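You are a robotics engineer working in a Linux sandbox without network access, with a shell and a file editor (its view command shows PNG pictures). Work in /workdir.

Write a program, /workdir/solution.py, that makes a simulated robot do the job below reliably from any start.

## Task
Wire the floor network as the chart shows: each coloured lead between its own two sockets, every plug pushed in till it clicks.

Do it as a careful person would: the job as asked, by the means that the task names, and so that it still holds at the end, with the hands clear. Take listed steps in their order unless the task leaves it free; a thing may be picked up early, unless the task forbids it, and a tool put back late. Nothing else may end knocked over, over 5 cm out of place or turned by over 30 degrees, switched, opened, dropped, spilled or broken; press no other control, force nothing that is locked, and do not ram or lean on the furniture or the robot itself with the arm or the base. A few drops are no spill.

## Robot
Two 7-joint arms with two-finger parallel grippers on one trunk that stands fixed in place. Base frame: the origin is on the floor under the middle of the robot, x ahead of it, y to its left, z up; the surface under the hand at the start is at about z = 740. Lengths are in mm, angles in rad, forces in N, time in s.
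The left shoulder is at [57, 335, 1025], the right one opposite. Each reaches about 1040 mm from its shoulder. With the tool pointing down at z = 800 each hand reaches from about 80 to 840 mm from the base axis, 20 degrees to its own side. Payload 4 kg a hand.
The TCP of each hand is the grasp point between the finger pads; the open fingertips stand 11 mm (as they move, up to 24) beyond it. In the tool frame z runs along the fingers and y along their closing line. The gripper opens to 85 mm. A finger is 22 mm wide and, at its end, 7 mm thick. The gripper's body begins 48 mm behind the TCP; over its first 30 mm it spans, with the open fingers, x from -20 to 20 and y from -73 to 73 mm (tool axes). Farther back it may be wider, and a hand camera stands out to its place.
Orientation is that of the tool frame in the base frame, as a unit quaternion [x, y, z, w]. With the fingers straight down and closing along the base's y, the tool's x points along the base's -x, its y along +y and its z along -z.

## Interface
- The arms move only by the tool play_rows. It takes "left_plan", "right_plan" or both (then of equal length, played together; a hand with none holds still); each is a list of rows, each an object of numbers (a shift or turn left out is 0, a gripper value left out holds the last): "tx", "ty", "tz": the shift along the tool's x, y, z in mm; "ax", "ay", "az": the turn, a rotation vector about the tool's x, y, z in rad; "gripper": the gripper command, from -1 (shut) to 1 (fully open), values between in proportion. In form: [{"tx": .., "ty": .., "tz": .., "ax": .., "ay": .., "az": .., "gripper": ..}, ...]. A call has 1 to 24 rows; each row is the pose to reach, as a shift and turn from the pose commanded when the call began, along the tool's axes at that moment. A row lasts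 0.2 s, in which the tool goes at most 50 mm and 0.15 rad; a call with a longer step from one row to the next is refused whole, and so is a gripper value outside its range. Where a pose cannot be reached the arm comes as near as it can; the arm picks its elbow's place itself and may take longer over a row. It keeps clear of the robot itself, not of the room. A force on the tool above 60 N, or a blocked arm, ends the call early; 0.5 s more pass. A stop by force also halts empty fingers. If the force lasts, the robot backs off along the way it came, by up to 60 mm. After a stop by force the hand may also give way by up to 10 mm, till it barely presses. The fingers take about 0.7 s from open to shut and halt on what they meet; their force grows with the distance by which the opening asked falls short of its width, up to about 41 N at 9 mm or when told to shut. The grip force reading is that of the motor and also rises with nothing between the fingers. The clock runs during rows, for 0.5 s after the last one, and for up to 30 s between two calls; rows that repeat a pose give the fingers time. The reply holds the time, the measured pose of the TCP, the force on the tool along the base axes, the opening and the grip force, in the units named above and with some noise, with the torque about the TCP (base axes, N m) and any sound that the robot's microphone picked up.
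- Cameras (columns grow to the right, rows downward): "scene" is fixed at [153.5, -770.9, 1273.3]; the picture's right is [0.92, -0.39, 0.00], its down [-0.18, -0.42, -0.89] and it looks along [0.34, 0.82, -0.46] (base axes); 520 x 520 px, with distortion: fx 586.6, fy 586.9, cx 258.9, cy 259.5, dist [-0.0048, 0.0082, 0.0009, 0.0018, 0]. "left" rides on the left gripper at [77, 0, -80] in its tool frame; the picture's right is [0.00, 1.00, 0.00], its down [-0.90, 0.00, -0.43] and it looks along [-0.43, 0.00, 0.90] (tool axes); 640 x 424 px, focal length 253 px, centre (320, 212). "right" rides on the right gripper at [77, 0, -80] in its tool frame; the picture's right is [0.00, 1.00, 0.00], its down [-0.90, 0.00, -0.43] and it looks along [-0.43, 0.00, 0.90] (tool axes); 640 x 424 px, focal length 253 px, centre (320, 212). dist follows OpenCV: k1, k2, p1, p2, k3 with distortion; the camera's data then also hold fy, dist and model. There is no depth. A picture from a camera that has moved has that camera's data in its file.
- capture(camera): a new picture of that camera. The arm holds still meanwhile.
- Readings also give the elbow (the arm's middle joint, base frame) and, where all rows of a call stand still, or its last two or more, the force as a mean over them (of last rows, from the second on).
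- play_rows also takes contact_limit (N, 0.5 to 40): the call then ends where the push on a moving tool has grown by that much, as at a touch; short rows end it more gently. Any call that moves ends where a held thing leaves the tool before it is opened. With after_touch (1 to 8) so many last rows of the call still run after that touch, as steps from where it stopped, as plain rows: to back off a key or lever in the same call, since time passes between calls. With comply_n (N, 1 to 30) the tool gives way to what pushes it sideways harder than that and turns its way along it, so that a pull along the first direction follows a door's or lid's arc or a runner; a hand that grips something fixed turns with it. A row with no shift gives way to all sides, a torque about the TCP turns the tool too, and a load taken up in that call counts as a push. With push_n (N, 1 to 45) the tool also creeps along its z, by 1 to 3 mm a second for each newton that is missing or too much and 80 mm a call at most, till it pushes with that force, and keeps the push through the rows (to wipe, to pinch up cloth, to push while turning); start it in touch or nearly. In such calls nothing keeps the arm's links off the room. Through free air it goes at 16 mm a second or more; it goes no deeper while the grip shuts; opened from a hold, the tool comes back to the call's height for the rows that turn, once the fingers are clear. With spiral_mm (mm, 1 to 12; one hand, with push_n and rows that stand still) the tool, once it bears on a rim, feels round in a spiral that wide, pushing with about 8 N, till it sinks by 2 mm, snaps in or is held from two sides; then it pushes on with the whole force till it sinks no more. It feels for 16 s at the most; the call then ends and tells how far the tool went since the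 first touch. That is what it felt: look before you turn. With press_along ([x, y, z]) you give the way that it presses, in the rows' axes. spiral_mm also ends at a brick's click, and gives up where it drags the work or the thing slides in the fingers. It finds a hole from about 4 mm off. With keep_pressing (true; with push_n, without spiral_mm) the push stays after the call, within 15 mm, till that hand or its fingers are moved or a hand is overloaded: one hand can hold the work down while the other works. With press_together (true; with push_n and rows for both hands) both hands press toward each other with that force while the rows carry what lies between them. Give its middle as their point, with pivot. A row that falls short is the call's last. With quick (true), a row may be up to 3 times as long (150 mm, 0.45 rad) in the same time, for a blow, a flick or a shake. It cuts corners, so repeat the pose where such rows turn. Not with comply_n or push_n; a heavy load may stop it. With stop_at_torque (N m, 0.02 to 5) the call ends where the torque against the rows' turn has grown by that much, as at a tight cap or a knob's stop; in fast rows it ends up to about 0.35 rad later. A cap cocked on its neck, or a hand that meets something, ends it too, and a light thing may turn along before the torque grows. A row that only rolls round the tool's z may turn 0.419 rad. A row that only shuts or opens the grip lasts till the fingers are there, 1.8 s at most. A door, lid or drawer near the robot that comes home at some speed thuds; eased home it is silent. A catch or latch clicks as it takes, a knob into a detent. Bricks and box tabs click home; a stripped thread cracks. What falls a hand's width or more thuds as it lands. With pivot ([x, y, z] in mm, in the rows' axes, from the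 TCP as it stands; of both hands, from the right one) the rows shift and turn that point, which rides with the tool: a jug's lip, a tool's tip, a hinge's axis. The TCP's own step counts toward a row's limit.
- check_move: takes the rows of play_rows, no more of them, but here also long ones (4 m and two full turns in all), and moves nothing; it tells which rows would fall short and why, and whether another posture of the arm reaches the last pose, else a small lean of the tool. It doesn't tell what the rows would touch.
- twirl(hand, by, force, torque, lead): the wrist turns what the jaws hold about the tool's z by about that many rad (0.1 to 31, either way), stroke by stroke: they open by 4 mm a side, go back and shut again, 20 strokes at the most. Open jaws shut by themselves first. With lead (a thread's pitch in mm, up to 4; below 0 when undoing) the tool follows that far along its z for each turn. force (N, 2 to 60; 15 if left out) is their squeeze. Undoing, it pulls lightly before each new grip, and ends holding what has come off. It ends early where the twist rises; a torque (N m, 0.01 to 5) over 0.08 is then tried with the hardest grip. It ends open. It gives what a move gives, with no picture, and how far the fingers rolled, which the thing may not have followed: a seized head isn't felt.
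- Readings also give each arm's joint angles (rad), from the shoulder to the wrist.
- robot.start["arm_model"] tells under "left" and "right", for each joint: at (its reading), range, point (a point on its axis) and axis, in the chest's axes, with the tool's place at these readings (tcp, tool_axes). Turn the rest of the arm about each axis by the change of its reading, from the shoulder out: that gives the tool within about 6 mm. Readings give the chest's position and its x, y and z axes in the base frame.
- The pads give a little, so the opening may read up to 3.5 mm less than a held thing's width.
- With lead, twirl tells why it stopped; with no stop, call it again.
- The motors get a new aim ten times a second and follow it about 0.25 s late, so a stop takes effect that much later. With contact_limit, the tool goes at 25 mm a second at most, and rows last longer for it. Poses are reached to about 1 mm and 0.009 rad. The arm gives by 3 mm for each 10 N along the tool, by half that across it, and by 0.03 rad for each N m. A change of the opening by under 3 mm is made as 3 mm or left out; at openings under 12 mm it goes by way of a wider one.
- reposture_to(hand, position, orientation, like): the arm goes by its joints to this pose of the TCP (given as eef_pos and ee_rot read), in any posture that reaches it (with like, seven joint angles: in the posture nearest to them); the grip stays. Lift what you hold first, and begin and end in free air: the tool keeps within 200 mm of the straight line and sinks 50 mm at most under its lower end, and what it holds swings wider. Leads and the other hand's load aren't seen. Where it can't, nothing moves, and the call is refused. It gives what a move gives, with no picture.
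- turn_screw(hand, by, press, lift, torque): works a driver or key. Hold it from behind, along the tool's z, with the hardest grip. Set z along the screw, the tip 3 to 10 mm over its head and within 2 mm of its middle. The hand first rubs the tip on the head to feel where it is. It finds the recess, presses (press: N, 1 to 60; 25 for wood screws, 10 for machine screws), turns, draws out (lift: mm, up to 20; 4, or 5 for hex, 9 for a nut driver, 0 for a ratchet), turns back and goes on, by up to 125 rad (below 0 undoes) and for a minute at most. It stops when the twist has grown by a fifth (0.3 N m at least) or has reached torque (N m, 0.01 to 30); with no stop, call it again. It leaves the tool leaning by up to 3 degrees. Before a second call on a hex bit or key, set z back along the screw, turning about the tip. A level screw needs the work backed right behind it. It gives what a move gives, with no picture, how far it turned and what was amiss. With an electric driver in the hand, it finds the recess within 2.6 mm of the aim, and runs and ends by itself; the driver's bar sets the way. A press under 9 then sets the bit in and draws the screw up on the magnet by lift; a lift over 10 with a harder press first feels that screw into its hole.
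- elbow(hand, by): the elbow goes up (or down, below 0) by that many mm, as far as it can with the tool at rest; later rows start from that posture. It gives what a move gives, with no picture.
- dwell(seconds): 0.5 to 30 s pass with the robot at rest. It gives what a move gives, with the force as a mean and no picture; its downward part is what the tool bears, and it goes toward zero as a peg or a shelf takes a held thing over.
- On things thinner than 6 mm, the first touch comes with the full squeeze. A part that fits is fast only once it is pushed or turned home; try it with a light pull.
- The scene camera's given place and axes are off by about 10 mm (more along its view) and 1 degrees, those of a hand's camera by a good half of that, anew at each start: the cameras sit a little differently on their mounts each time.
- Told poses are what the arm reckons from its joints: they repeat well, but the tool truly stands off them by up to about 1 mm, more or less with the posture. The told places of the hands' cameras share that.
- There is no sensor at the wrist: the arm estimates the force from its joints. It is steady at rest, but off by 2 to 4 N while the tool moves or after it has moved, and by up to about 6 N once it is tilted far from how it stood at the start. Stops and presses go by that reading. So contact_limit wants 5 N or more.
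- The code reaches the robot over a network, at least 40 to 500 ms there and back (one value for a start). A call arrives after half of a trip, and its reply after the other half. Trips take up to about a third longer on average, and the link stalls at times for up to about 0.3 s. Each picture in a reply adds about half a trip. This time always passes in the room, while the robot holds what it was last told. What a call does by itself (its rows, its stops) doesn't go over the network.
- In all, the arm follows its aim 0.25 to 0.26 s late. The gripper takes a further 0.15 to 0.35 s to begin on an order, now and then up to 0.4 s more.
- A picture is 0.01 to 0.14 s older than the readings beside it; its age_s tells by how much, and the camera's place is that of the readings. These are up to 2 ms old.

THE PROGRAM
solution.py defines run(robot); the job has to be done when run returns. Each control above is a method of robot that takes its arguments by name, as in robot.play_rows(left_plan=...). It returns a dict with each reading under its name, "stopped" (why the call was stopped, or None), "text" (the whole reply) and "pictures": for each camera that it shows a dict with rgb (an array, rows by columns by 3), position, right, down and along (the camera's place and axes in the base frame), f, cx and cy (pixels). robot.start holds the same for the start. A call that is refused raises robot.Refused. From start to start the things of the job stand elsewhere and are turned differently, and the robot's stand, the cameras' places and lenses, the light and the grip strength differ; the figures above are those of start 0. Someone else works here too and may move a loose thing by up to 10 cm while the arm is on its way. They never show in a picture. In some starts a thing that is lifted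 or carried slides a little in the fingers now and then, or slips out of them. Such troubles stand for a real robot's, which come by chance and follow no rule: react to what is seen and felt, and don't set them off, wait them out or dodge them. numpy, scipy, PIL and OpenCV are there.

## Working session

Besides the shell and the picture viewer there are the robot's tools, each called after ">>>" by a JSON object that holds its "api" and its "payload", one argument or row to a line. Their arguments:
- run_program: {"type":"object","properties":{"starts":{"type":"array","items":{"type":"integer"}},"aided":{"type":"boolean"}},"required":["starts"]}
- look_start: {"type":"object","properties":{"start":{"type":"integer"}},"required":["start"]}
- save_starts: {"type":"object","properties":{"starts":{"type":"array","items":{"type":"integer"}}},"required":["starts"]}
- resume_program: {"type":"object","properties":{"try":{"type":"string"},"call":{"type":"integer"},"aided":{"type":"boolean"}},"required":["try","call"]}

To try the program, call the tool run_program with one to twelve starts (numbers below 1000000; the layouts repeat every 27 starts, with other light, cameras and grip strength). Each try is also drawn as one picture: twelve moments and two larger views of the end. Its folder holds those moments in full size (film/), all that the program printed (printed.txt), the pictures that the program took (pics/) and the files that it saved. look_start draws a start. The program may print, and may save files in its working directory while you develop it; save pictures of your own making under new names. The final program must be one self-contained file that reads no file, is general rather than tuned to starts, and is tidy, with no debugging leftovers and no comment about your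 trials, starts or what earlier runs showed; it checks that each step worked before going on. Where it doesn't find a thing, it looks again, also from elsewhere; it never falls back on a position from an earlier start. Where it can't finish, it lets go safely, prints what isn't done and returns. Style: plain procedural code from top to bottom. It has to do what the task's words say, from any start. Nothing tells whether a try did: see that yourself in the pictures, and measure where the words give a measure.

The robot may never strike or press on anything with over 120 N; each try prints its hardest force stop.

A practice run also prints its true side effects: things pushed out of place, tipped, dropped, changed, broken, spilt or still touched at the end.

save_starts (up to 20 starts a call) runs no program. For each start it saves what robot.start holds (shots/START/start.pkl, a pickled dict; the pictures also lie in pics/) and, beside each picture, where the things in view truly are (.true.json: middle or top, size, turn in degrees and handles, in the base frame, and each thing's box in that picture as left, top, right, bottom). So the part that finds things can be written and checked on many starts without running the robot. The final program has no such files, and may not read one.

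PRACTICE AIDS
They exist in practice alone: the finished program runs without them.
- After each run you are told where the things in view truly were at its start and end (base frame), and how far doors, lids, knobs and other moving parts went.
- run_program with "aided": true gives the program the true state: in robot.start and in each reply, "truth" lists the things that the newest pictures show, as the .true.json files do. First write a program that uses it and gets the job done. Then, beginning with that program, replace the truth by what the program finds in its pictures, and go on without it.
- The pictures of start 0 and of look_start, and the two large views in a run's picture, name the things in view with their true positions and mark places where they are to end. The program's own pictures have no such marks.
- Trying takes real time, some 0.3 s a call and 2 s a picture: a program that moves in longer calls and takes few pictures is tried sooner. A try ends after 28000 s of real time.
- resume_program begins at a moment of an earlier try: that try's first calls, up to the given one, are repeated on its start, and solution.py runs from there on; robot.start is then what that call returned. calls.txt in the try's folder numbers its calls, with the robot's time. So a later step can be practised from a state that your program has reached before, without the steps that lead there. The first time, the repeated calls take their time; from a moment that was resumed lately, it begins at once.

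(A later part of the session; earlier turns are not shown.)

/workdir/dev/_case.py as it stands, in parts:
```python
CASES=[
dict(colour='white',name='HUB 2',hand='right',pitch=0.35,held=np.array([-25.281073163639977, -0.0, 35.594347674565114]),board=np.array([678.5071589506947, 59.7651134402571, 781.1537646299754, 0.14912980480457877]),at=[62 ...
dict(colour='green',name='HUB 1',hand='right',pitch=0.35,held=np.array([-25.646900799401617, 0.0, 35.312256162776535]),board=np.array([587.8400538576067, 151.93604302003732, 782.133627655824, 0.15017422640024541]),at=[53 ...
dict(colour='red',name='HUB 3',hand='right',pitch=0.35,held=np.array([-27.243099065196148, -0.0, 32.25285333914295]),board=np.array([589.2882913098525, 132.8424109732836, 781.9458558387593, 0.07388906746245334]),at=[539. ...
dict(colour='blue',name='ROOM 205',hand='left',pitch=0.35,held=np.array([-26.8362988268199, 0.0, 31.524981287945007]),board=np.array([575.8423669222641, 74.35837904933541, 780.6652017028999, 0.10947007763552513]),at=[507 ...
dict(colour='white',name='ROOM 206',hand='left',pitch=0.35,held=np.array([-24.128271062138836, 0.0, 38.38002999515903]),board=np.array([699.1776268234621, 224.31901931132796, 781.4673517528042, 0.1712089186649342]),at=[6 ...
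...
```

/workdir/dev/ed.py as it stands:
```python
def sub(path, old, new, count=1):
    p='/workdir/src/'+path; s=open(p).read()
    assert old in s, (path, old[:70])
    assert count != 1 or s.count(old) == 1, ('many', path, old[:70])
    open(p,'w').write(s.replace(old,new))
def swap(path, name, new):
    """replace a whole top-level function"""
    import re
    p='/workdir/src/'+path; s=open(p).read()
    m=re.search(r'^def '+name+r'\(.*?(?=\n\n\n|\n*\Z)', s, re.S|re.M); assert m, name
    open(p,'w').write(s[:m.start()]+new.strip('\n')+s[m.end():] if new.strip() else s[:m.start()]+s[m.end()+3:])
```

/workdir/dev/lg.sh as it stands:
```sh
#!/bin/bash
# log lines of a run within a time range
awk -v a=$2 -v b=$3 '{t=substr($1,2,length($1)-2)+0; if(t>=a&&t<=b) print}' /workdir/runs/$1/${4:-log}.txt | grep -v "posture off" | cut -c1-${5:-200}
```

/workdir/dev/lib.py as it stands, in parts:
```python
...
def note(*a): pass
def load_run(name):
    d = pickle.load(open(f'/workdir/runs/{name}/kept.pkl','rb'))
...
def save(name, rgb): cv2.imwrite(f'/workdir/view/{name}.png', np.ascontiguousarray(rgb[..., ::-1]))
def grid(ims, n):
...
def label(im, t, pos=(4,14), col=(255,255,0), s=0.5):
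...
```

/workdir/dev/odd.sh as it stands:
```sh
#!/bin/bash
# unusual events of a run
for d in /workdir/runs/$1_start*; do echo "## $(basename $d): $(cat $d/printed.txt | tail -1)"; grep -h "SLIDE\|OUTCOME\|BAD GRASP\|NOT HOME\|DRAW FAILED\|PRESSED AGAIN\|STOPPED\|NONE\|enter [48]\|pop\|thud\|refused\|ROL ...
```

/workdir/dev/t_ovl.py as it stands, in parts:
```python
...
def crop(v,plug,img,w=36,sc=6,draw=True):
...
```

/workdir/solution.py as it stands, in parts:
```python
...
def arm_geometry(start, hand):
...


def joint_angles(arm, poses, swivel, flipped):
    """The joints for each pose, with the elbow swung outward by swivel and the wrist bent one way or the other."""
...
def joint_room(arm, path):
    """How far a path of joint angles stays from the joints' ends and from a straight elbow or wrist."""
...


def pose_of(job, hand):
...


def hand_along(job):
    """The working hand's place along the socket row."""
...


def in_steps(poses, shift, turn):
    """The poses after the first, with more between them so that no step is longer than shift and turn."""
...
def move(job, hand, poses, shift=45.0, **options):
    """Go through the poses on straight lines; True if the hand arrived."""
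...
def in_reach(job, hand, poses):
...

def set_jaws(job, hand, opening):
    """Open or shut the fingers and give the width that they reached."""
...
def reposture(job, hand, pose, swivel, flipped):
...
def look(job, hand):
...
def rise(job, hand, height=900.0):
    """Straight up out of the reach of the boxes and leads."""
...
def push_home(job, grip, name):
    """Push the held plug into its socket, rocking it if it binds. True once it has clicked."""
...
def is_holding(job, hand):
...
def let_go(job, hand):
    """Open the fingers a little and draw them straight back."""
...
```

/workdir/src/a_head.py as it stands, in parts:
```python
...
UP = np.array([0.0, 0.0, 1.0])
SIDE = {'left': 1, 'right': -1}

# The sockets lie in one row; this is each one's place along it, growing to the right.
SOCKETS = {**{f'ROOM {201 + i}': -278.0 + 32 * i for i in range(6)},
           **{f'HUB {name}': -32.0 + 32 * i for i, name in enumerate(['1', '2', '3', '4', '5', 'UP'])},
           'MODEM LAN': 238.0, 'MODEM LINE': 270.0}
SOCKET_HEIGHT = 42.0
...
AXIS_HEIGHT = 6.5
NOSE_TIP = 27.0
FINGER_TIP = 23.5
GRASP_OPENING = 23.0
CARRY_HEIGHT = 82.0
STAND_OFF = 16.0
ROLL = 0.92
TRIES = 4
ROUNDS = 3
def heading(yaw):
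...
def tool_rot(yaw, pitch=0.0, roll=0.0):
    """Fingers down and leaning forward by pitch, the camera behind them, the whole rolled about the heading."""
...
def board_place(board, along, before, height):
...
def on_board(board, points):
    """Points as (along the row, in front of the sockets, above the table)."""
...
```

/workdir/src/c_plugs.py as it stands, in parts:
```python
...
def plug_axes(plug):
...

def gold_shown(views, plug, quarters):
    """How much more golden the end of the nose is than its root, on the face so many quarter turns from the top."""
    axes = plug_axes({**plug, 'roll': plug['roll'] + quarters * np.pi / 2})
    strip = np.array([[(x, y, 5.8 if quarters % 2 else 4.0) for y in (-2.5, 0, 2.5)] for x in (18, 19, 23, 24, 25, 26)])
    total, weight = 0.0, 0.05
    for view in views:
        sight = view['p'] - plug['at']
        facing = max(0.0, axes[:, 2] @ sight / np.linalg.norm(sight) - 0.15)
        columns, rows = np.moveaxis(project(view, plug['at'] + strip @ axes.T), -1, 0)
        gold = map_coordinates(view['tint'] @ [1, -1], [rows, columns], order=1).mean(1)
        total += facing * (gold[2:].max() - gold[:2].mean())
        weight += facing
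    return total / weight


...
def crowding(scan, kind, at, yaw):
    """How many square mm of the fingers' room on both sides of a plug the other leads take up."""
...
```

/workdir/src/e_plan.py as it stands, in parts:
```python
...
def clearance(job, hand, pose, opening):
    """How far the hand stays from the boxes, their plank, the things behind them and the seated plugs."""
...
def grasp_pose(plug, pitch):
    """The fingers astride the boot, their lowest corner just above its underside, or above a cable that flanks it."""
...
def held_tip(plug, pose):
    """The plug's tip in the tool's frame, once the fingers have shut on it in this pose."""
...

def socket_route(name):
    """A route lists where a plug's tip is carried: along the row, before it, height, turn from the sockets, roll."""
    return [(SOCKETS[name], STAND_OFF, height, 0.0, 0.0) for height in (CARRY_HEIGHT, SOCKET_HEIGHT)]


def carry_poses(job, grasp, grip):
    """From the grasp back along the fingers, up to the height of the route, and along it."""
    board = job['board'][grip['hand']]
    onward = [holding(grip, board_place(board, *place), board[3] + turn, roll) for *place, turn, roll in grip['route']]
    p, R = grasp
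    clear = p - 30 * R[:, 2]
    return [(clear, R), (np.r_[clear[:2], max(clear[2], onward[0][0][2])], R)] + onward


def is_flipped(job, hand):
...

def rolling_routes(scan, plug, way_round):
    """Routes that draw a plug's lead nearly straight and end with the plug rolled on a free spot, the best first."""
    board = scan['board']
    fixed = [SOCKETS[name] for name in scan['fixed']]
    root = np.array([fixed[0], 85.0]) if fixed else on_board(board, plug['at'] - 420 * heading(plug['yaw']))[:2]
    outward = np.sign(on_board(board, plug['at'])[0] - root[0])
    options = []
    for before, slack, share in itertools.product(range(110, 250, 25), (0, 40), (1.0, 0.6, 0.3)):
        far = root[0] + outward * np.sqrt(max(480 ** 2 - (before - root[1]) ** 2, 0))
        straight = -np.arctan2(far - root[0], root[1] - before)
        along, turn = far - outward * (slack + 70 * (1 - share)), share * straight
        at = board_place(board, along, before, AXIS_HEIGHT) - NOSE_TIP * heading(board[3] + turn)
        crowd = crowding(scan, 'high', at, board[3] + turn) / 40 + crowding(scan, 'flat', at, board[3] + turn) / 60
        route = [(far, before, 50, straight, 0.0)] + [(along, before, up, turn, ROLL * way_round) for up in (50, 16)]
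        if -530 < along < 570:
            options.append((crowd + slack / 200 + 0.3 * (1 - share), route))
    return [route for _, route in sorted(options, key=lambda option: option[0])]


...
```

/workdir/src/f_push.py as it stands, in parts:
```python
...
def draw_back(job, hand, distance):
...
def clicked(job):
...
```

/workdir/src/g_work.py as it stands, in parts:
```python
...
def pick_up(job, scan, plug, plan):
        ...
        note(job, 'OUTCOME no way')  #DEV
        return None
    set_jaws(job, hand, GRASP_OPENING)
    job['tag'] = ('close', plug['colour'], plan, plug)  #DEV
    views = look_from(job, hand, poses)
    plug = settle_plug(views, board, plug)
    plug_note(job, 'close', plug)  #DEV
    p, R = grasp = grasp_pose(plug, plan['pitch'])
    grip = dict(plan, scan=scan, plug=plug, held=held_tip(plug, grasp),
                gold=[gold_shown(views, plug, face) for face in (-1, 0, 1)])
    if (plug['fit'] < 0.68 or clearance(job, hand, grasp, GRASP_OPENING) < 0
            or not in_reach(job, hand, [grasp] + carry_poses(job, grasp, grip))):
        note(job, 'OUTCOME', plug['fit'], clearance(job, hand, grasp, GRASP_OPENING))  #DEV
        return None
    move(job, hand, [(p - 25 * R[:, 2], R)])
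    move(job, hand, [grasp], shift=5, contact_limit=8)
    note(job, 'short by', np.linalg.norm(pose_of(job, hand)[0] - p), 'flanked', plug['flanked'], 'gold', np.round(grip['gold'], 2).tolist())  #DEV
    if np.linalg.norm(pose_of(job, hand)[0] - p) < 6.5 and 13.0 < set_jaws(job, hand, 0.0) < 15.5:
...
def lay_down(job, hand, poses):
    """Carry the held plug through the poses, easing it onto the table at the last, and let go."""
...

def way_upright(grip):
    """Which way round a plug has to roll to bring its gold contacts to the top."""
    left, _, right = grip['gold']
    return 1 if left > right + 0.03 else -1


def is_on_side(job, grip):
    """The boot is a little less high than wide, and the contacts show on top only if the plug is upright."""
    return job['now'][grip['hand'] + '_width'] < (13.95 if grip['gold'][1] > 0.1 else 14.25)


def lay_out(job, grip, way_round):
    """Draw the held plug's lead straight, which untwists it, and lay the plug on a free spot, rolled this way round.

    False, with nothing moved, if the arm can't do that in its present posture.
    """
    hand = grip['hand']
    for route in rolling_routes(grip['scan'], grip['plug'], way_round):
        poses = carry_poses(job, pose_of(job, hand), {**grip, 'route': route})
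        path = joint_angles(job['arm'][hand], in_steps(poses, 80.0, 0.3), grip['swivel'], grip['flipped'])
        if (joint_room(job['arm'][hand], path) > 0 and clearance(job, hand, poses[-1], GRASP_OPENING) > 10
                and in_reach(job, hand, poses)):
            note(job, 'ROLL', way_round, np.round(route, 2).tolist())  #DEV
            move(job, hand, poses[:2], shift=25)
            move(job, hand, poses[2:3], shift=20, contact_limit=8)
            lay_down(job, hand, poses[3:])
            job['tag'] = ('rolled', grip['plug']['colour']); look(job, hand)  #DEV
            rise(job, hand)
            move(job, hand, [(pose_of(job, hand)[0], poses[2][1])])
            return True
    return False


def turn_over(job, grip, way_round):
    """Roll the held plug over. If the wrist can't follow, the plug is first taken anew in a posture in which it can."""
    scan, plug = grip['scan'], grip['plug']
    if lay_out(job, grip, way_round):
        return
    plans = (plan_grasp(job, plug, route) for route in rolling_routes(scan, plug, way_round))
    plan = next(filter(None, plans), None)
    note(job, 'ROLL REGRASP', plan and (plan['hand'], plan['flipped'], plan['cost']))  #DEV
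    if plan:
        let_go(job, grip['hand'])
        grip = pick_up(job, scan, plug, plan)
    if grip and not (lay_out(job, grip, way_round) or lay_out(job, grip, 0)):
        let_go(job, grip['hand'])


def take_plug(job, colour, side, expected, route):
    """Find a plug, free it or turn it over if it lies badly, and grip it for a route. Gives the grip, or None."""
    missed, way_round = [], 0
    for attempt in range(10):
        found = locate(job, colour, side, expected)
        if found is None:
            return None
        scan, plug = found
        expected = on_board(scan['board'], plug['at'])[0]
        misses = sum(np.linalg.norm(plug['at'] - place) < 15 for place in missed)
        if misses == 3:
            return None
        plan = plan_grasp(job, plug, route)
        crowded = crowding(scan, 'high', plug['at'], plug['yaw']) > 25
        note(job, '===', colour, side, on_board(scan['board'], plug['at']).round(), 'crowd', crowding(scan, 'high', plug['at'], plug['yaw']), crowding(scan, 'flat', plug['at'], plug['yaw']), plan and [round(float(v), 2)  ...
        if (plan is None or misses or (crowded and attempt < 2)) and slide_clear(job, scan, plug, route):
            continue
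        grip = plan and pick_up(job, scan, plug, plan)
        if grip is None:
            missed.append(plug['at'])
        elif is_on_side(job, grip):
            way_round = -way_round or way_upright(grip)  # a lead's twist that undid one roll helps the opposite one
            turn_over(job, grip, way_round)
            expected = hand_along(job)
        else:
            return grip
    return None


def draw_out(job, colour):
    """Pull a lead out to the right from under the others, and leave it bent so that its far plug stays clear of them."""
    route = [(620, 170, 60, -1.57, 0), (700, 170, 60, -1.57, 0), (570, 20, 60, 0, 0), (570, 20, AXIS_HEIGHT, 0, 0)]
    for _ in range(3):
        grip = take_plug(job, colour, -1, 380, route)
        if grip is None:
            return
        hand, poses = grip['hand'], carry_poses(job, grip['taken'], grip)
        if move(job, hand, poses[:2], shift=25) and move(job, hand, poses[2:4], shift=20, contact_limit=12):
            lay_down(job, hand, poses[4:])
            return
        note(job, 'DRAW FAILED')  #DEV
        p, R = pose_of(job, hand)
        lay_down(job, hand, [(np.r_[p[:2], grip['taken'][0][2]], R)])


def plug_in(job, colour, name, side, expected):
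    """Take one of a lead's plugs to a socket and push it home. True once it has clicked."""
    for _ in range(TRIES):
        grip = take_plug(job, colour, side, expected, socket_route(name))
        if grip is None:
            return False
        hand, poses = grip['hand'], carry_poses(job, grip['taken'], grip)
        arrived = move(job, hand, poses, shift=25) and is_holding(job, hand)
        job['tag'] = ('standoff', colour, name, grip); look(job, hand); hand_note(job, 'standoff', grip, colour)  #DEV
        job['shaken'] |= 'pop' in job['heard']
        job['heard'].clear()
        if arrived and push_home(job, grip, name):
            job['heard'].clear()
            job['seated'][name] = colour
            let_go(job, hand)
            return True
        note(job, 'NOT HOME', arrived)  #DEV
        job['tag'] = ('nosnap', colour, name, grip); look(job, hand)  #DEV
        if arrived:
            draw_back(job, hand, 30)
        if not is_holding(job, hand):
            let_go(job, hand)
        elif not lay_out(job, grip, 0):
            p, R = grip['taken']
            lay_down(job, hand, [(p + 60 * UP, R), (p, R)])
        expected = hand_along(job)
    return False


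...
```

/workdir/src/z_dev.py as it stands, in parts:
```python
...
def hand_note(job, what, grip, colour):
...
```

```bash
cd /workdir && cp -r src src_025 && python - <<'E'
exec(open('dev/ed.py').read())
sub('a_head.py', "ROLL = 0.92\n", "")
sub('a_head.py', "SIDE = {'left': 1, 'right': -1}\n", "SIDE = {'left': 1, 'right': -1}\nOTHER = {'left': 'right', 'right': 'left'}\n")
swap('e_plan.py', 'holding', '''
def holding(grip, tip, yaw, tilt=0.0):
    """The pose that puts the held plug's tip at a place, with this heading and with its nose raised by tilt."""
    R = tool_rot(yaw, grip['pitch'] + tilt)
    return tip - R @ grip['held'], R
''')
swap('e_plan.py', 'socket_route', '''
def socket_route(name):
    """A route lists where a plug's tip is carried: along the row, before it, height, turn from the sockets."""
    return [(SOCKETS[name], STAND_OFF, height, 0.0) for height in (CARRY_HEIGHT, SOCKET_HEIGHT)]
''')
sub('e_plan.py', "board[3] + turn, roll) for *place, turn, roll in grip['route']]", "board[3] + turn) for *place, turn in grip['route']]")
swap('e_plan.py', 'rolling_routes', '''
def laying_routes(scan, plug):
    """Routes that draw a plug's lead nearly straight and end with the plug on a free spot, the best first."""
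    board = scan['board']
    fixed = [SOCKETS[name] for name in scan['fixed']]
    root = np.array([fixed[0], 85.0]) if fixed else on_board(board, plug['at'] - 420 * heading(plug['yaw']))[:2]
    outward = np.sign(on_board(board, plug['at'])[0] - root[0])
    options = []
    for before, slack, share in itertools.product(range(110, 250, 25), (0, 40), (1.0, 0.6, 0.3)):
        far = root[0] + outward * np.sqrt(max(480 ** 2 - (before - root[1]) ** 2, 0))
        straight = -np.arctan2(far - root[0], root[1] - before)
        along, turn = far - outward * (slack + 70 * (1 - share)), share * straight
        at = board_place(board, along, before, AXIS_HEIGHT) - NOSE_TIP * heading(board[3] + turn)
        crowd = crowding(scan, 'high', at, board[3] + turn) / 40 + crowding(scan, 'flat', at, board[3] + turn) / 60
        route = [(far, before, 50, straight), (along, before, 50, turn), (along, before, AXIS_HEIGHT, turn)]
        if -530 < along < 570:
            options.append((crowd + slack / 200 + 0.3 * (1 - share), route))
    return [route for _, route in sorted(options, key=lambda option: option[0])]
''')
swap('g_work.py', 'way_upright', '')
swap('g_work.py', 'is_on_side', '')
swap('g_work.py', 'turn_over', '''
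def is_on_side(job, grip):
    """The boot is a little less high than wide, and the contacts show on top only if the plug is upright."""
    return job['now'][grip['hand'] + '_width'] < (13.95 if grip['gold'] > 0.1 else 14.25)


def turn_upright(job, grip):
    """Offer the held plug's nose to the other hand, which gives it a quarter turn between the opened fingers."""
    hand, helper = grip['hand'], OTHER[grip['hand']]
    side = SIDE[helper]
    tip, yaw, tilt = np.array([470.0, 70.0 * side, 880.0]), 0.7 * side, 0.88 - grip['pitch']
    if not move(job, hand, [holding(grip, tip, yaw, tilt)], shift=25):
        return
    p, R = pose_of(job, hand)
    tip, facing = p + R @ grip['held'], tool_rot(yaw + np.pi, np.pi / 2 - tilt)
    nose = -facing[:, 2]
    below, beside, above = facing @ Rot.from_rotvec(np.outer([0, 1, 2], UP) * side * np.pi / 2).as_matrix()
    on_nose, off_nose = tip + (FINGER_TIP - 10) * nose, tip + (FINGER_TIP + 30) * nose
    away, parked = off_nose + [0, 130 * side, 70], pose_of(job, helper)
    flipped = is_flipped(job, helper)
    set_jaws(job, helper, GRASP_OPENING)
    if not reposture(job, helper, (away, beside), 0.5, False):
        return
    if (move(job, helper, [(off_nose, beside)]) and move(job, helper, [(on_nose, beside)], shift=5, contact_limit=8)
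            and set_jaws(job, helper, 0.0) > 5):
        job['tag'] = ('nose', grip['plug']['colour'])  #DEV
        plug = dict(at=tip - NOSE_TIP * nose, yaw=yaw, tilt=tilt, roll=side * np.pi / 2)
        gold = gold_shown([look(job, helper)], plug)
        note(job, 'TURN', 'gold', gold, 'nose', job['now'][helper + '_width'], job['now'][helper + '_force'], job['now'][hand + '_force'])  #DEV
        set_jaws(job, hand, 30.0)
        move(job, helper, [(on_nose, above if gold > 0.1 else below)])
        look(job, hand)  #DEV
        set_jaws(job, hand, 0.0)
        note(job, 'TURNED', job['now'][hand + '_width'], job['now'][helper + '_force'], job['now'][hand + '_force'])  #DEV
    let_go(job, helper)
    look(job, helper); look(job, hand)  #DEV
    move(job, helper, [(away, pose_of(job, helper)[1])])
    reposture(job, helper, parked, 0.5, flipped)
''')
swap('g_work.py', 'lay_out', '''
def lay_out(job, grip):
    """Draw the held plug's lead straight and lay the plug on a free spot, or else back where it lay."""
    hand = grip['hand']
    for route in laying_routes(grip['scan'], grip['plug']):
        poses = carry_poses(job, pose_of(job, hand), {**grip, 'route': route})
        path = joint_angles(job['arm'][hand], in_steps(poses, 80.0, 0.3), grip['swivel'], grip['flipped'])
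        if (joint_room(job['arm'][hand], path) > 0 and clearance(job, hand, poses[-1], GRASP_OPENING) > 10
                and in_reach(job, hand, poses)):
            note(job, 'LAY OUT', np.round(route, 2).tolist())  #DEV
            move(job, hand, poses[:2], shift=25)
            move(job, hand, poses[2:3], shift=20, contact_limit=8)
            lay_down(job, hand, poses[3:])
            return
    p, R = grip['taken']
    lay_down(job, hand, [(p + 60 * UP, R), (p, R)])
''')
sub('g_work.py', """    grip = dict(plan, scan=scan, plug=plug, held=held_tip(plug, grasp),
                gold=[gold_shown(views, plug, face) for face in (-1, 0, 1)])""",
 "    grip = dict(plan, scan=scan, plug=plug, held=held_tip(plug, grasp), gold=gold_shown(views, plug))")
sub('g_work.py', '''    """Find a plug, free it or turn it over if it lies badly, and grip it for a route. Gives the grip, or None."""
    missed, way_round = [], 0
''', '''    """Find a plug, free it if it lies badly, and grip it for a route. Gives the grip, or None."""
    missed = []
''')
sub('g_work.py', """        if grip is None:
            missed.append(plug['at'])
        elif is_on_side(job, grip):
            way_round = -way_round or way_upright(grip)  # a lead's twist that undid one roll helps the opposite one
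            turn_over(job, grip, way_round)
            expected = hand_along(job)
        else:
            return grip
""", """        if grip:
            return grip
        missed.append(plug['at'])
""")
sub('g_work.py', "route = [(620, 170, 60, -1.57, 0), (700, 170, 60, -1.57, 0), (570, 20, 60, 0, 0), (570, 20, AXIS_HEIGHT, 0, 0)]",
 "route = [(620, 170, 60, -1.57), (700, 170, 60, -1.57), (570, 20, 60, 0.0), (570, 20, AXIS_HEIGHT, 0.0)]")
sub('g_work.py', """        arrived = move(job, hand, poses, shift=25) and is_holding(job, hand)
""", """        arrived = carry(job, grip)
""")
sub('g_work.py', """        hand, poses = grip['hand'], carry_poses(job, grip['taken'], grip)
        arrived =""", """        hand = grip['hand']
        arrived =""")
sub('g_work.py', "def plug_in(", '''def carry(job, grip):
    """Take the held plug to the end of its route, upright. True if it is still held there."""
    hand, poses = grip['hand'], carry_poses(job, grip['taken'], grip)
    if is_on_side(job, grip):
        if not move(job, hand, poses[:-1], shift=25):
            return False
        turn_upright(job, grip)
        poses = poses[-2:]
    return is_holding(job, hand) and move(job, hand, poses, shift=25) and is_holding(job, hand)


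def plug_in(''')
sub('g_work.py', """        if not is_holding(job, hand):
            let_go(job, hand)
        elif not lay_out(job, grip, 0):
            p, R = grip['taken']
            lay_down(job, hand, [(p + 60 * UP, R), (p, R)])
""", """        if is_holding(job, hand):
            lay_out(job, grip)
        else:
            let_go(job, hand)
""")
sub('c_plugs.py', '''def gold_shown(views, plug, quarters):
    """How much more golden the end of the nose is than its root, on the face so many quarter turns from the top."""
    axes = plug_axes({**plug, 'roll': plug['roll'] + quarters * np.pi / 2})
    strip = np.array([[(x, y, 5.8 if quarters % 2 else 4.0) for y in (-2.5, 0, 2.5)] for x in (18, 19, 23, 24, 25, 26)])
''', '''def gold_shown(views, plug):
    """How much more golden the end of the nose's upper face is than its root."""
    axes = plug_axes(plug)
    strip = np.array([[(x, y, 4.0) for y in (-2.5, 0, 2.5)] for x in (18, 19, 23, 24, 25, 26)])
''')
E
python - <<'E'
exec(open('/workdir/dev/lib.py').read())
for side in (1,-1):
    yaw,tilt=0.7*side,0.6
    facing=tool_rot(yaw+np.pi,np.pi/2-tilt)
    below, beside, above = facing @ Rot.from_rotvec(np.outer([0, 1, 2], UP) * side * np.pi / 2).as_matrix()
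    print(below[:,0],above[:,0],beside[:,0], plug_axes(dict(yaw=yaw,tilt=tilt,roll=side*np.pi/2))[:,2])
E
cat > dev/mkres2.py <<'E'
# usage: mkres2.py main.py RUN:t ... -> solution.py that restores the job at the 'held' moment nearest to each t
exec(open('/workdir/dev/lib.py').read())
cases=[]
for spec in sys.argv[2:]:
    run_,t=spec.split(':'); d=pickle.load(open(f'runs/{run_}/kept.pkl','rb')); K=load_run(run_)
    k=min((k for k in K if k['tag'][0]=='held'), key=lambda k: abs(k['reading']['time_s']-float(t)))
    st=pickle.load(open('shots/4/start.pkl','rb'))
    cases.append(dict(at=k['reading'][k['hand']+'_eef_pos'],hand=k['hand'],grip={**k['tag'][2],'plug':k['tag'][3]},board=k['board'],seated=k['seated'],mount=d['mount'],arm={h:arm_geometry(st,h) for h in SIDE}))
    print(run_,k['reading']['time_s'],'call',int(os.path.basename(k['file']).split('_')[0]),k['tag'][1],k['tag'][2]['route'][-1])
open('dev/_case.py','w').write('\nCASES=pickle.loads(%r)\n'%pickle.dumps(cases))
os.system(f'dev/build.sh dev/_case.py {sys.argv[1]}')
E
cat > dev/x_turn.py <<'E'

CHART = dict(red=['ROOM 202','HUB 3'], green=['ROOM 203','HUB 1'], blue=['ROOM 205','HUB 4'], white=['ROOM 206','HUB 2'], yellow=['HUB UP','MODEM LAN'])
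def run(robot):
    c = min(CASES, key=lambda c: np.linalg.norm(np.subtract(c['at'], robot.start[c['hand'] + '_eef_pos'])))
    job = dict(robot=robot, now=robot.start, arm=c['arm'], hand=c['hand'], mount=c['mount'], board=c['board'], heard=[], shaken=False,
               seated={n: col for col, ns in CHART.items() for n in ns if n in c['seated']})
    colour = c['grip']['plug']['colour']
    name = ([n for n in CHART[colour] if SOCKETS[n] == c['grip']['route'][-1][0]] + ['MODEM LAN'])[0]
    grip = {**c['grip'], 'route': socket_route(name), 'gold': 0.0}
    ok = carry(job, grip) and push_home(job, grip, name)
    print(name, ok)
    if ok:
        job['seated'][name] = colour
        let_go(job, c['hand'])
        job['heard'].clear()
        for end in (0, 1):
            if CHART[colour][end] not in job['seated']:
                print(plug_in(job, colour, CHART[colour][end], 1 - 2 * end, -150 if end == 0 else 430))
    rise(job, job['hand'], 1000)
E
sed -i 's/\\|ROLL"/\\|ROLL\\|TURN\\|LAY OUT"/' dev/odd.sh
python dev/mkres2.py dev/x_turn.py 025_start112:584 025_start112:1562
```

```text
[ 0.43  0.36 -0.83] [-0.43 -0.36  0.83] [ 0.64 -0.76 -0.  ] [ 0.64 -0.76  0.  ]
[ 0.43 -0.36 -0.83] [-0.43  0.36  0.83] [ 0.64  0.76 -0.  ] [0.64 0.76 0.  ]
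025_start112 584.5 call 428 yellow (570, 20, 6.5, 0, 0)
025_start112 1562.0 call 998 yellow (128.0, 16.0, 42.0, 0.0, 0.0)
```

```bash
cd /workdir && grep -E " 156[1-2]\.[0-9]" runs/025_start112/calls.txt
```

```text
932 1562.0 s play_rows
933 1562.2 s capture
934 1562.8 s check_move
```

>>> {"api": "resume_program", "payload": {
  "try": "025_start112",
  "call": 381
}}

```text
start 112: the program ran to its end; ended at 917 s after 138 calls; force stops 0; side effects: none; picture: runs/026_start112/film.png
truly, at the start (base frame, mm): red lead middle [461.0, 251.0, 743.0]; red plug middle [481.0, 518.0, 747.0], turned -4.0 degrees; red plug middle [444.0, -16.0, 747.0], turned 179.0 degrees; green lead middle [556.0, -139.0, 743.0]; green plug middle [485.0, 118.0, 747.0], turned 9.0 degrees; green plug middle [651.0, -389.0, 747.0], turned -159.0 degrees; yellow lead middle [586.0, -59.0, 743.0]; yellow plug middle [556.0, 206.0, 747.0], turned 3.0 degrees; yellow plug middle [600.0, -323.0, 747.0], turned 170.0 degrees; blue lead middle [581.0, 138.0, 744.0]; blue plug middle [573.0, 405.0, 747.0], turned 0.0 degrees; blue plug middle [578.0, -129.0, 747.0], turned 174.0 degrees; white lead middle [678.0, -66.0, 743.0]; white plug middle [616.0, 194.0, 747.0], turned 13.0 degrees; white plug middle [740.0, -326.0, 747.0], turned -166.0 degrees; wiring chart middle [853.0, 234.0, 862.0], turned -82.0 degrees
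truly, at the end (base frame, mm): red lead middle [530.0, 134.0, 764.0]; red plug middle [631.0, 300.0, 782.0], turned -81.0 degrees; red plug middle [671.0, 25.0, 782.0], turned -80.0 degrees; green lead middle [517.0, 154.0, 758.0]; green plug middle [636.0, 268.0, 782.0], turned -82.0 degrees; green plug middle [662.0, 89.0, 782.0], turned -81.0 degrees; yellow lead middle [555.0, -11.0, 765.0]; yellow plug middle [445.0, 180.0, 754.0], turned -128.0 degrees; yellow plug middle [702.0, -177.0, 782.0], turned -82.0 degrees; blue lead middle [536.0, 107.0, 761.0]; blue plug middle [645.0, 205.0, 782.0], turned -82.0 degrees; blue plug middle [676.0, -6.0, 782.0], turned -82.0 degrees; white lead middle [527.0, 86.0, 756.0]; white plug middle [650.0, 173.0, 782.0], turned -82.0 degrees; white plug middle [667.0, 57.0, 782.0], turned -81.0 degrees
MODEM LAN True
False
```

```bash
cd /workdir && grep -v "posture off" runs/026_start112/log.txt | cut -c1-170 | sed 's/ err None//; s/tip tilt None//'; sed -n 1,16p runs/026_start112/moves.txt | cut -c1-190; python - <<'E'
exec(open('/workdir/dev/lib.py').read())
d = pickle.load(open('runs/026_start112/kept.pkl','rb'))['kept']
print([(round(k['reading']['time_s']),k['tag'][0]) for k in d]); print(sorted(os.listdir('runs/026_start112/pics'))[:12])
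E
```

```text
[607] TURN gold 0.23 nose 11.6 [-2.5, -1.0, 0.7] [2.7, -1.7, -1.7]
[616] TURNED 14.4 [-2.3, 0.2, -2.0] [1.8, -3.3, 0.3]
[644] enter 0 [-0.7, -11.3, -0.4] F [-11.0, -4.0, 4.0] w 14.4
[646] HEARD snap
[646] press 26 [0. 0.] [-0.5, -15.9, -0.9] F [-25.0, -7.0, 8.0] w 14.4
[649] eased [-0.5, -15.9, -0.8] F [-3.0, -2.0, 2.0] w 14.4
[687] scan yellow [-153.0, 183.0, 7.0] 87 fit 0.89 0.89
[687] === yellow 1 [-153.0, 183.0, 7.0] crowd 71.78 29.86 ['left', 0.5, False, 0.29, 0.25]
[687] SLIDE ([-94.0, 179.0, 28.0], [-92.0, 139.0, 28.0])
[698] touched at 2.55
[713] scan yellow [-154.0, 144.0, 11.0] 74 fit 0.91 0.91
[713] === yellow 1 [-154.0, 144.0, 11.0] crowd 0.0 0.15 ['left', 0.5, False, 0.29, 0.25]
[726] close yellow [-154.0, 144.0, 10.0] 72 fit 0.86 []
[730] short by 0.7 flanked False gold -0.15
[732] grasped w 14.4 
[737] standoff w 14.8 
[741] enter 0 [0.8, -0.2, -1.5] F [-13.0, 2.0, 2.0] w 14.4
[752] enter 4 [-7.9, -0.0, 2.9] F [-10.0, 1.0, -3.0] w 14.4
[773] enter 8 [-7.6, -0.1, 5.6] F [-8.0, 1.0, -3.0] w 14.4
[774] NOT HOME True
[778] LAY OUT [[-217.96, 235.0, 50.0, 1.89], [-217.96, 235.0, 50.0, 1.89], [-217.96, 235.0, 6.5, 1.89]]
[814] scan yellow [-177.0, 218.0, 12.0] 145 fit 0.81 0.81
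[814] === yellow 1 [-177.0, 218.0, 12.0] crowd 0.33 114.69 ['left', 0.5, False, 0.59, 0.15]
[830] close yellow [-177.0, 219.0, 11.0] 145 fit 0.87 []
[835] short by 0.71 flanked True gold 0.0
[837] grasped w 14.8 
[844] standoff w 14.4 
[848] enter 0 [2.1, -1.2, -1.2] F [-12.0, 0.0, 2.0] w 14.4
[865] enter 4 [-9.9, -1.5, 5.2] F [-11.0, 0.0, -0.0] w 13.7
[886] enter 8 [-8.6, -1.9, 1.4] F [-12.0, -1.0, -1.0] w 13.7
[888] NOT HOME True
[891] LAY OUT [[-217.96, 235.0, 50.0, 1.89], [-189.96, 235.0, 50.0, 1.13], [-189.96, 235.0, 6.5, 1.13]]
[588] play right 15 {} [660.7, -183.9, 842.1] F [-0.1, -2.7, 0.6] w 13.7 q [-0.2, 1.0, -1.0, 1.4, -2.1, -1.0, -0.8] None None
[592] play right 14 {} [438.9, 43.7, 876.0] F [-0.5, -2.8, 2.1] w 13.7 q [0.1, 0.9, -1.1, 2.3, -0.8, -1.0, -2.2] None None
[594] play left 3 {} [429.7, 589.5, 990.0] F [-0.9, -0.3, 0.0] w 23.1 q [-1.6, 0.7, -1.5, 1.8, 0.8, 1.1, 2.9] None None
[601] reposture left 0.5 False [503.5, 227.1, 981.0] F [-1.8, -0.2, -1.6] w 23.1 q [-0.3, 1.0, -0.6, 1.0, -0.2, 1.9, 0.7] None None
[603] play left 5 {} [502.2, 97.6, 911.4] F [-2.1, 0.4, -1.9] w 23.1 q [-0.1, 1.1, -0.6, 1.0, -0.3, 1.7, 0.6] None None
[606] play left 9 {'contact_limit': 8} [478.5, 77.6, 887.3] F [-1.5, 0.7, -2.2] w 23.1 q [-0.1, 1.1, -0.6, 1.1, -0.3, 1.5, 0.6] None None
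[607] play left 3 {} [478.3, 77.3, 887.8] F [-2.5, -1.0, 0.7] w 11.6 q [-0.1, 1.1, -0.6, 1.1, -0.3, 1.5, 0.6] None None
[610] play right 3 {} [438.9, 43.7, 875.9] F [1.6, -2.9, 0.1] w 30.4 q [0.1, 0.9, -1.1, 2.3, -0.8, -1.0, -2.2] None None
[613] play left 14 {} [478.6, 76.9, 888.0] F [-1.9, -0.3, -1.8] w 11.6 q [-0.2, 1.2, -1.0, 1.1, 0.1, 1.5, 1.9] None None
[616] play right 3 {} [439.0, 43.6, 876.0] F [1.8, -3.3, 0.3] w 14.4 q [0.1, 0.9, -1.1, 2.3, -0.8, -1.0, -2.2] None None
[617] play left 3 {} [478.5, 77.0, 888.1] F [-1.9, -0.3, -2.0] w 23.7 q [-0.2, 1.2, -1.0, 1.1, 0.1, 1.5, 1.9] None None
[618] play left 2 {} [506.9, 100.4, 914.4] F [-2.3, 0.0, -1.2] w 23.7 q [-0.2, 1.2, -1.0, 1.0, 0.1, 1.7, 2.0] None None
[621] play left 5 {} [502.9, 228.0, 981.7] F [-1.4, 0.0, -2.2] w 23.7 q [-0.4, 1.1, -1.0, 0.9, 0.1, 1.9, 2.0] None None
[636] reposture left 0.5 False [430.0, 588.2, 989.8] F [0.3, 0.3, -0.2] w 23.7 q [-1.4, 0.4, -1.0, 1.8, 0.4, 0.9, -3.0] None None
[640] play right 16 {} [662.1, -183.8, 800.9] F [0.0, -1.7, -0.8] w 14.4 q [-0.2, 1.0, -0.9, 1.5, -2.1, -0.9, -0.8] None None
[642] play right 4 {} [674.4, -181.1, 801.7] F [0.7, -2.6, -1.8] w 14.4 q [-0.2, 1.0, -0.9, 1.4, -2.1, -0.9, -0.8] None None
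[(607, 'nose'), (613, 'nose'), (618, 'nose'), (618, 'nose'), (680, 'scan'), (683, 'scan'), (685, 'scan'), (687, 'scan'), (707, 'scan'), (709, 'scan'), (711, 'scan'), (713, 'scan'), (722, 'close'), (724, 'close'), (726, 'close'), (732, 'held'), (737, 'standoff'), (774, 'nosnap'), (808, 'scan'), (810, 'scan'), (812, 'scan'), (814, 'scan'), (826, 'close'), (828, 'close'), (830, 'close'), (837, 'held'), (844, 'standoff'), (888, 'nosnap')]
['437_left.json', '437_left.png', '440_right.json', '440_right.png', '444_left.json', '444_left.png', '445_right.json', '445_right.png', '465_left.json', '465_left.png', '467_left.json', '467_left.png']
```

```bash
cd /workdir && cat > dev/crop.py <<'E'
exec(open('/workdir/dev/lib.py').read())
# usage: crop.py name RUN:i,i,i -> enlarged middles of kept pictures by index
ims=[]
for arg in sys.argv[2:]:
    run_, ids = arg.split(':'); ks = load_run(run_)
    for i in map(int, ids.split(',')):
        k=ks[i]; y0=150 if k['tag'][0]=='close' else 170
        ims.append(label(cv2.resize(cv2.imread(k['file'])[y0:y0+130,260:380, ::-1],None,fx=3,fy=3,interpolation=cv2.INTER_CUBIC), f"{run_[9:]} {k['reading']['time_s']:.0f} {k['hand']} {k['tag'][0]} w{k['reading'][k['hand']+'_width']}"))
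save(sys.argv[1], grid(ims, 5))
E
python dev/crop.py a 026_start112:0,1,3,14,15,16,17,24,25,26
```

```text
(no output)
```

View /workdir/view/a.png

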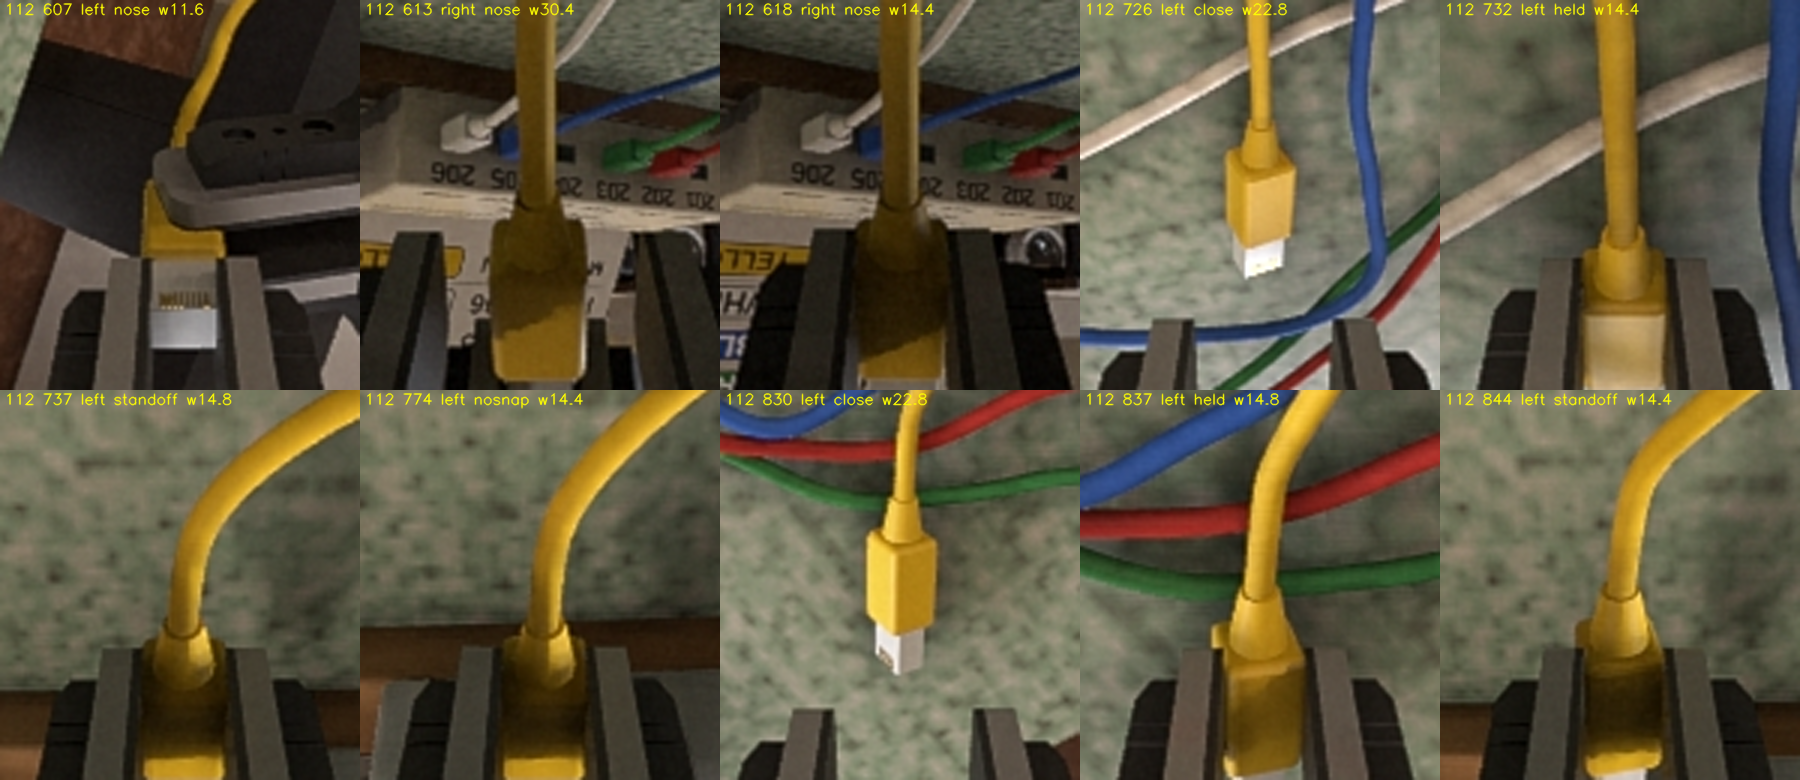

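```bash
cd /workdir && python - <<'E'
exec(open('dev/ed.py').read())
swap('g_work.py', 'turn_upright', '''
def square_up(job, grip):
    """Have the other hand hold the plug level by its nose, turn it upright if need be, and grip its boot anew."""
    hand, helper = grip['hand'], OTHER[grip['hand']]
    side, parked, flipped = SIDE[helper], pose_of(job, helper), is_flipped(job, helper)
    tip, yaw, tilt = np.array([470.0, 70.0 * side, 880.0]), 0.7 * side, 0.88 - grip['pitch']
    facing = tool_rot(yaw + np.pi, np.pi / 2 - tilt)
    camera_down, camera_aside, camera_up = facing @ Rot.from_rotvec(np.outer([0, 1, 2], side * np.pi / 2 * UP)).as_matrix()
    plug = dict(at=tip + NOSE_TIP * facing[:, 2], yaw=yaw, tilt=tilt, roll=side * np.pi / 2)
    on_nose, off_nose = tip - np.outer([FINGER_TIP - 10, FINGER_TIP + 35], facing[:, 2])
    away = off_nose + [0, 130 * side, 70]
    if not (move(job, hand, [holding(grip, tip, yaw, tilt)], shift=25)
            and reposture(job, helper, (away, camera_aside), 0.5, False)):
        return
    set_jaws(job, helper, WIDE_OPENING)
    if (move(job, helper, [(off_nose, camera_aside)])
            and move(job, helper, [(on_nose, camera_aside)], shift=5, contact_limit=8)
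            and set_jaws(job, helper, 0.0) > 5):
        note(job, 'TURN nose', job['now'][helper + '_width'], job['now'][helper + '_force'], job['now'][hand + '_force'])  #DEV
        set_jaws(job, hand, WIDE_OPENING)
        job['tag'] = ('nose', grip['plug']['colour'])  #DEV
        note(job, 'TURN free', job['now'][helper + '_width'], 'gold', gold_shown([look(job, helper)], plug))  #DEV
        if job['now'][helper + '_width'] > 9.8:  # the nose is 8 mm high and 11.6 mm wide
            contacts_seen = gold_shown([look(job, helper)], plug) > 0.1
            move(job, helper, [(on_nose, camera_up if contacts_seen else camera_down)])
        move(job, hand, [grasp_pose(plug, grip['pitch'])], shift=5)
        set_jaws(job, hand, 0.0)
        grip['held'] = held_tip(plug, pose_of(job, hand))
        note(job, 'TURNED', job['now'][hand + '_width'], job['now'][helper + '_force'], job['now'][hand + '_force'])  #DEV
    let_go(job, helper)
    job['tag'] = ('nose', grip['plug']['colour']); look(job, helper); look(job, hand)  #DEV
    move(job, helper, [(away, pose_of(job, helper)[1])])
    reposture(job, helper, parked, 0.5, flipped)
''')
sub('a_head.py', "GRASP_OPENING = 23.0\n", "GRASP_OPENING = 23.0\nWIDE_OPENING = 36.0\n")
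swap('g_work.py', 'carry', '''
def seat(job, grip, name):
    """Carry the held plug to its socket and push it home, squaring it up if it is askew. True once it has clicked."""
    hand = grip['hand']
    *lifted, above, before = carry_poses(job, grip['taken'], grip)
    for retry, way in enumerate([lifted + [above], [above]]):
        if not (move(job, hand, way, shift=25) and is_holding(job, hand)):
            return False
        if retry or is_on_side(job, grip):
            square_up(job, grip)
        if not (move(job, hand, [above, before], shift=25) and is_holding(job, hand)):
            return False
        job['tag'] = ('standoff', grip['plug']['colour'], name, grip); look(job, hand); hand_note(job, 'standoff', grip, grip['plug']['colour'])  #DEV
        job['shaken'] |= 'pop' in job['heard']
        job['heard'].clear()
        if push_home(job, grip, name):
            job['heard'].clear()
            return True
        note(job, 'NOT HOME')  #DEV
        draw_back(job, hand, 30)
    return False
''')
swap('g_work.py', 'plug_in', '''
def plug_in(job, colour, name, side, expected):
    """Take one of a lead's plugs to a socket and push it home. True once it has clicked."""
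    for _ in range(TRIES):
        grip = take_plug(job, colour, side, expected, socket_route(name))
        if grip is None:
            return False
        if seat(job, grip, name):
            job['seated'][name] = colour
            let_go(job, grip['hand'])
            return True
        note(job, 'NOT HOME at all', is_holding(job, grip['hand']))  #DEV
        if is_holding(job, grip['hand']):
            lay_out(job, grip)
        else:
            let_go(job, grip['hand'])
        expected = hand_along(job)
    return False
''')
E
sed -i 's/ok = carry(job, grip) and push_home(job, grip, name)/ok = seat(job, grip, name)/' dev/x_turn.py
python dev/mkres2.py dev/x_turn.py 026_start112:732 026_start112:837; grep -E " (73[12]|83[67])\.[0-9]" runs/026_start112/calls.txt
```

```text
026_start112 731.8 call 503 yellow (128.0, 16.0, 42.0, 0.0)
026_start112 836.6 call 551 yellow (128.0, 16.0, 42.0, 0.0)
451 731.8 s play_rows
452 732.0 s capture
496 836.6 s play_rows
497 836.8 s capture
```

>>> {"api": "resume_program", "payload": {
  "try": "026_start112",
  "call": 451
}}

```text
start 112: the program ran to its end; ended at 739 s after 2 calls; force stops 0; side effects: none; picture: runs/027_start112/film.png
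truly, at the start (base frame, mm): red lead middle [461.0, 251.0, 743.0]; red plug middle [481.0, 518.0, 747.0], turned -4.0 degrees; red plug middle [444.0, -16.0, 747.0], turned 179.0 degrees; green lead middle [556.0, -139.0, 743.0]; green plug middle [485.0, 118.0, 747.0], turned 9.0 degrees; green plug middle [651.0, -389.0, 747.0], turned -159.0 degrees; yellow lead middle [586.0, -59.0, 743.0]; yellow plug middle [556.0, 206.0, 747.0], turned 3.0 degrees; yellow plug middle [600.0, -323.0, 747.0], turned 170.0 degrees; blue lead middle [581.0, 138.0, 744.0]; blue plug middle [573.0, 405.0, 747.0], turned 0.0 degrees; blue plug middle [578.0, -129.0, 747.0], turned 174.0 degrees; white lead middle [678.0, -66.0, 743.0]; white plug middle [616.0, 194.0, 747.0], turned 13.0 degrees; white plug middle [740.0, -326.0, 747.0], turned -166.0 degrees; wiring chart middle [853.0, 234.0, 862.0], turned -82.0 degrees
truly, at the end (base frame, mm): red lead middle [527.0, 145.0, 764.0]; red plug middle [631.0, 300.0, 782.0], turned -82.0 degrees; red plug middle [670.0, 26.0, 782.0], turned -82.0 degrees; green lead middle [518.0, 149.0, 759.0]; green plug middle [636.0, 268.0, 782.0], turned -82.0 degrees; green plug middle [662.0, 89.0, 782.0], turned -81.0 degrees; yellow lead middle [532.0, -58.0, 756.0]; yellow plug middle [483.0, 181.0, 748.0], turned 16.0 degrees; yellow plug middle [702.0, -177.0, 782.0], turned -82.0 degrees; blue lead middle [541.0, 114.0, 761.0]; blue plug middle [645.0, 205.0, 782.0], turned -82.0 degrees; blue plug middle [676.0, -6.0, 782.0], turned -82.0 degrees; white lead middle [527.0, 84.0, 756.0]; white plug middle [650.0, 173.0, 782.0], turned -82.0 degrees; white plug middle [667.0, 58.0, 782.0], turned -81.0 degrees; separator leaflet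 middle [924.0, -191.0, 873.0], turned 98.0 degrees
HUB UP False
```

>>> {"api": "resume_program", "payload": {
  "try": "026_start112",
  "call": 496
}}

```text
start 112: the program ran to its end; ended at 847 s after 3 calls; force stops 0; side effects: none; picture: runs/028_start112/film.png
truly, at the start (base frame, mm): red lead middle [461.0, 251.0, 743.0]; red plug middle [481.0, 518.0, 747.0], turned -4.0 degrees; red plug middle [444.0, -16.0, 747.0], turned 179.0 degrees; green lead middle [556.0, -139.0, 743.0]; green plug middle [485.0, 118.0, 747.0], turned 9.0 degrees; green plug middle [651.0, -389.0, 747.0], turned -159.0 degrees; yellow lead middle [586.0, -59.0, 743.0]; yellow plug middle [556.0, 206.0, 747.0], turned 3.0 degrees; yellow plug middle [600.0, -323.0, 747.0], turned 170.0 degrees; blue lead middle [581.0, 138.0, 744.0]; blue plug middle [573.0, 405.0, 747.0], turned 0.0 degrees; blue plug middle [578.0, -129.0, 747.0], turned 174.0 degrees; white lead middle [678.0, -66.0, 743.0]; white plug middle [616.0, 194.0, 747.0], turned 13.0 degrees; white plug middle [740.0, -326.0, 747.0], turned -166.0 degrees; wiring chart middle [853.0, 234.0, 862.0], turned -82.0 degrees
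truly, at the end (base frame, mm): red lead middle [526.0, 147.0, 764.0]; red plug middle [631.0, 300.0, 782.0], turned -82.0 degrees; red plug middle [670.0, 26.0, 782.0], turned -82.0 degrees; green lead middle [518.0, 148.0, 759.0]; green plug middle [636.0, 268.0, 782.0], turned -82.0 degrees; green plug middle [662.0, 89.0, 782.0], turned -81.0 degrees; yellow lead middle [531.0, -59.0, 756.0]; yellow plug middle [483.0, 181.0, 747.0], turned 78.0 degrees; yellow plug middle [702.0, -177.0, 782.0], turned -82.0 degrees; blue lead middle [541.0, 113.0, 761.0]; blue plug middle [645.0, 205.0, 782.0], turned -82.0 degrees; blue plug middle [676.0, -6.0, 782.0], turned -82.0 degrees; white lead middle [527.0, 84.0, 756.0]; white plug middle [650.0, 173.0, 782.0], turned -82.0 degrees; white plug middle [667.0, 58.0, 782.0], turned -81.0 degrees; separator leaflet middle [924.0, -191.0, 873.0], turned 98.0 degrees
HUB UP False
```

```bash
cd /workdir && cat runs/027_start112/{log,moves}.txt runs/028_start112/moves.txt | cut -c1-220; dev/lg.sh 026_start112 728 738 moves 200; tail -5 runs/027_start112/calls.txt
```

```text
[736] play left 17 {} [646.0, -75.9, 841.4] F [-0.4, 0.2, -0.9] w 0.0 q [0.4, 1.2, -0.8, 0.8, 1.0, 1.3, 1.9] None None
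[739] play left 5 {} [646.8, -74.9, 999.2] F [-0.3, -0.7, -0.2] w 0.0 q [0.5, 1.1, -0.9, 0.5, 0.9, 1.6, 2.1] None None
[844] play left 24 {} [637.9, -61.5, 844.4] F [-0.1, -0.1, -0.2] w 0.0 q [0.4, 1.2, -1.1, 0.8, 1.1, 1.4, 1.8] None None
[845] play left 2 {} [648.0, -76.4, 845.0] F [-0.1, 0.5, -0.5] w 0.0 q [0.4, 1.3, -1.1, 0.7, 1.1, 1.5, 2.0] None None
[847] play left 5 {} [646.9, -75.2, 1000.0] F [0.2, 0.7, 0.4] w 0.0 q [0.6, 1.2, -1.0, 0.1, 1.1, 1.8, 2.3] None None
[728] play left 3 {} [511.1, 177.7, 793.1] F [-0.5, -1.9, 0.0] w 22.8 q [0.1, 0.8, -0.6, 1.7, 0.8, 1.0, 0.7] None None
[730] play left 6 {'contact_limit': 8} [512.3, 183.0, 769.5] F [-0.6, -0.8, -1.2] w 22.8 q [0.1, 0.9, -0.6, 1.7, 0.8, 0.9, 0.7] None None
[732] play left 3 {} [512.4, 182.9, 769.8] F [-0.4, -0.9, -0.9] w 14.4 q [0.1, 0.9, -0.6, 1.7, 0.8, 0.9, 0.7] None None
[737] play left 19 {} [645.8, -77.1, 800.7] F [0.2, -0.6, -0.4] w 14.8 q [0.4, 1.2, -0.8, 0.9, 1.0, 1.2, 1.9] None None
449 728.5 s play_rows
450 730.4 s play_rows
451 732.1 s play_rows
452 736.2 s play_rows
453 738.7 s play_rowscat: runs/027_start112/log.txt: No such file or directory
```

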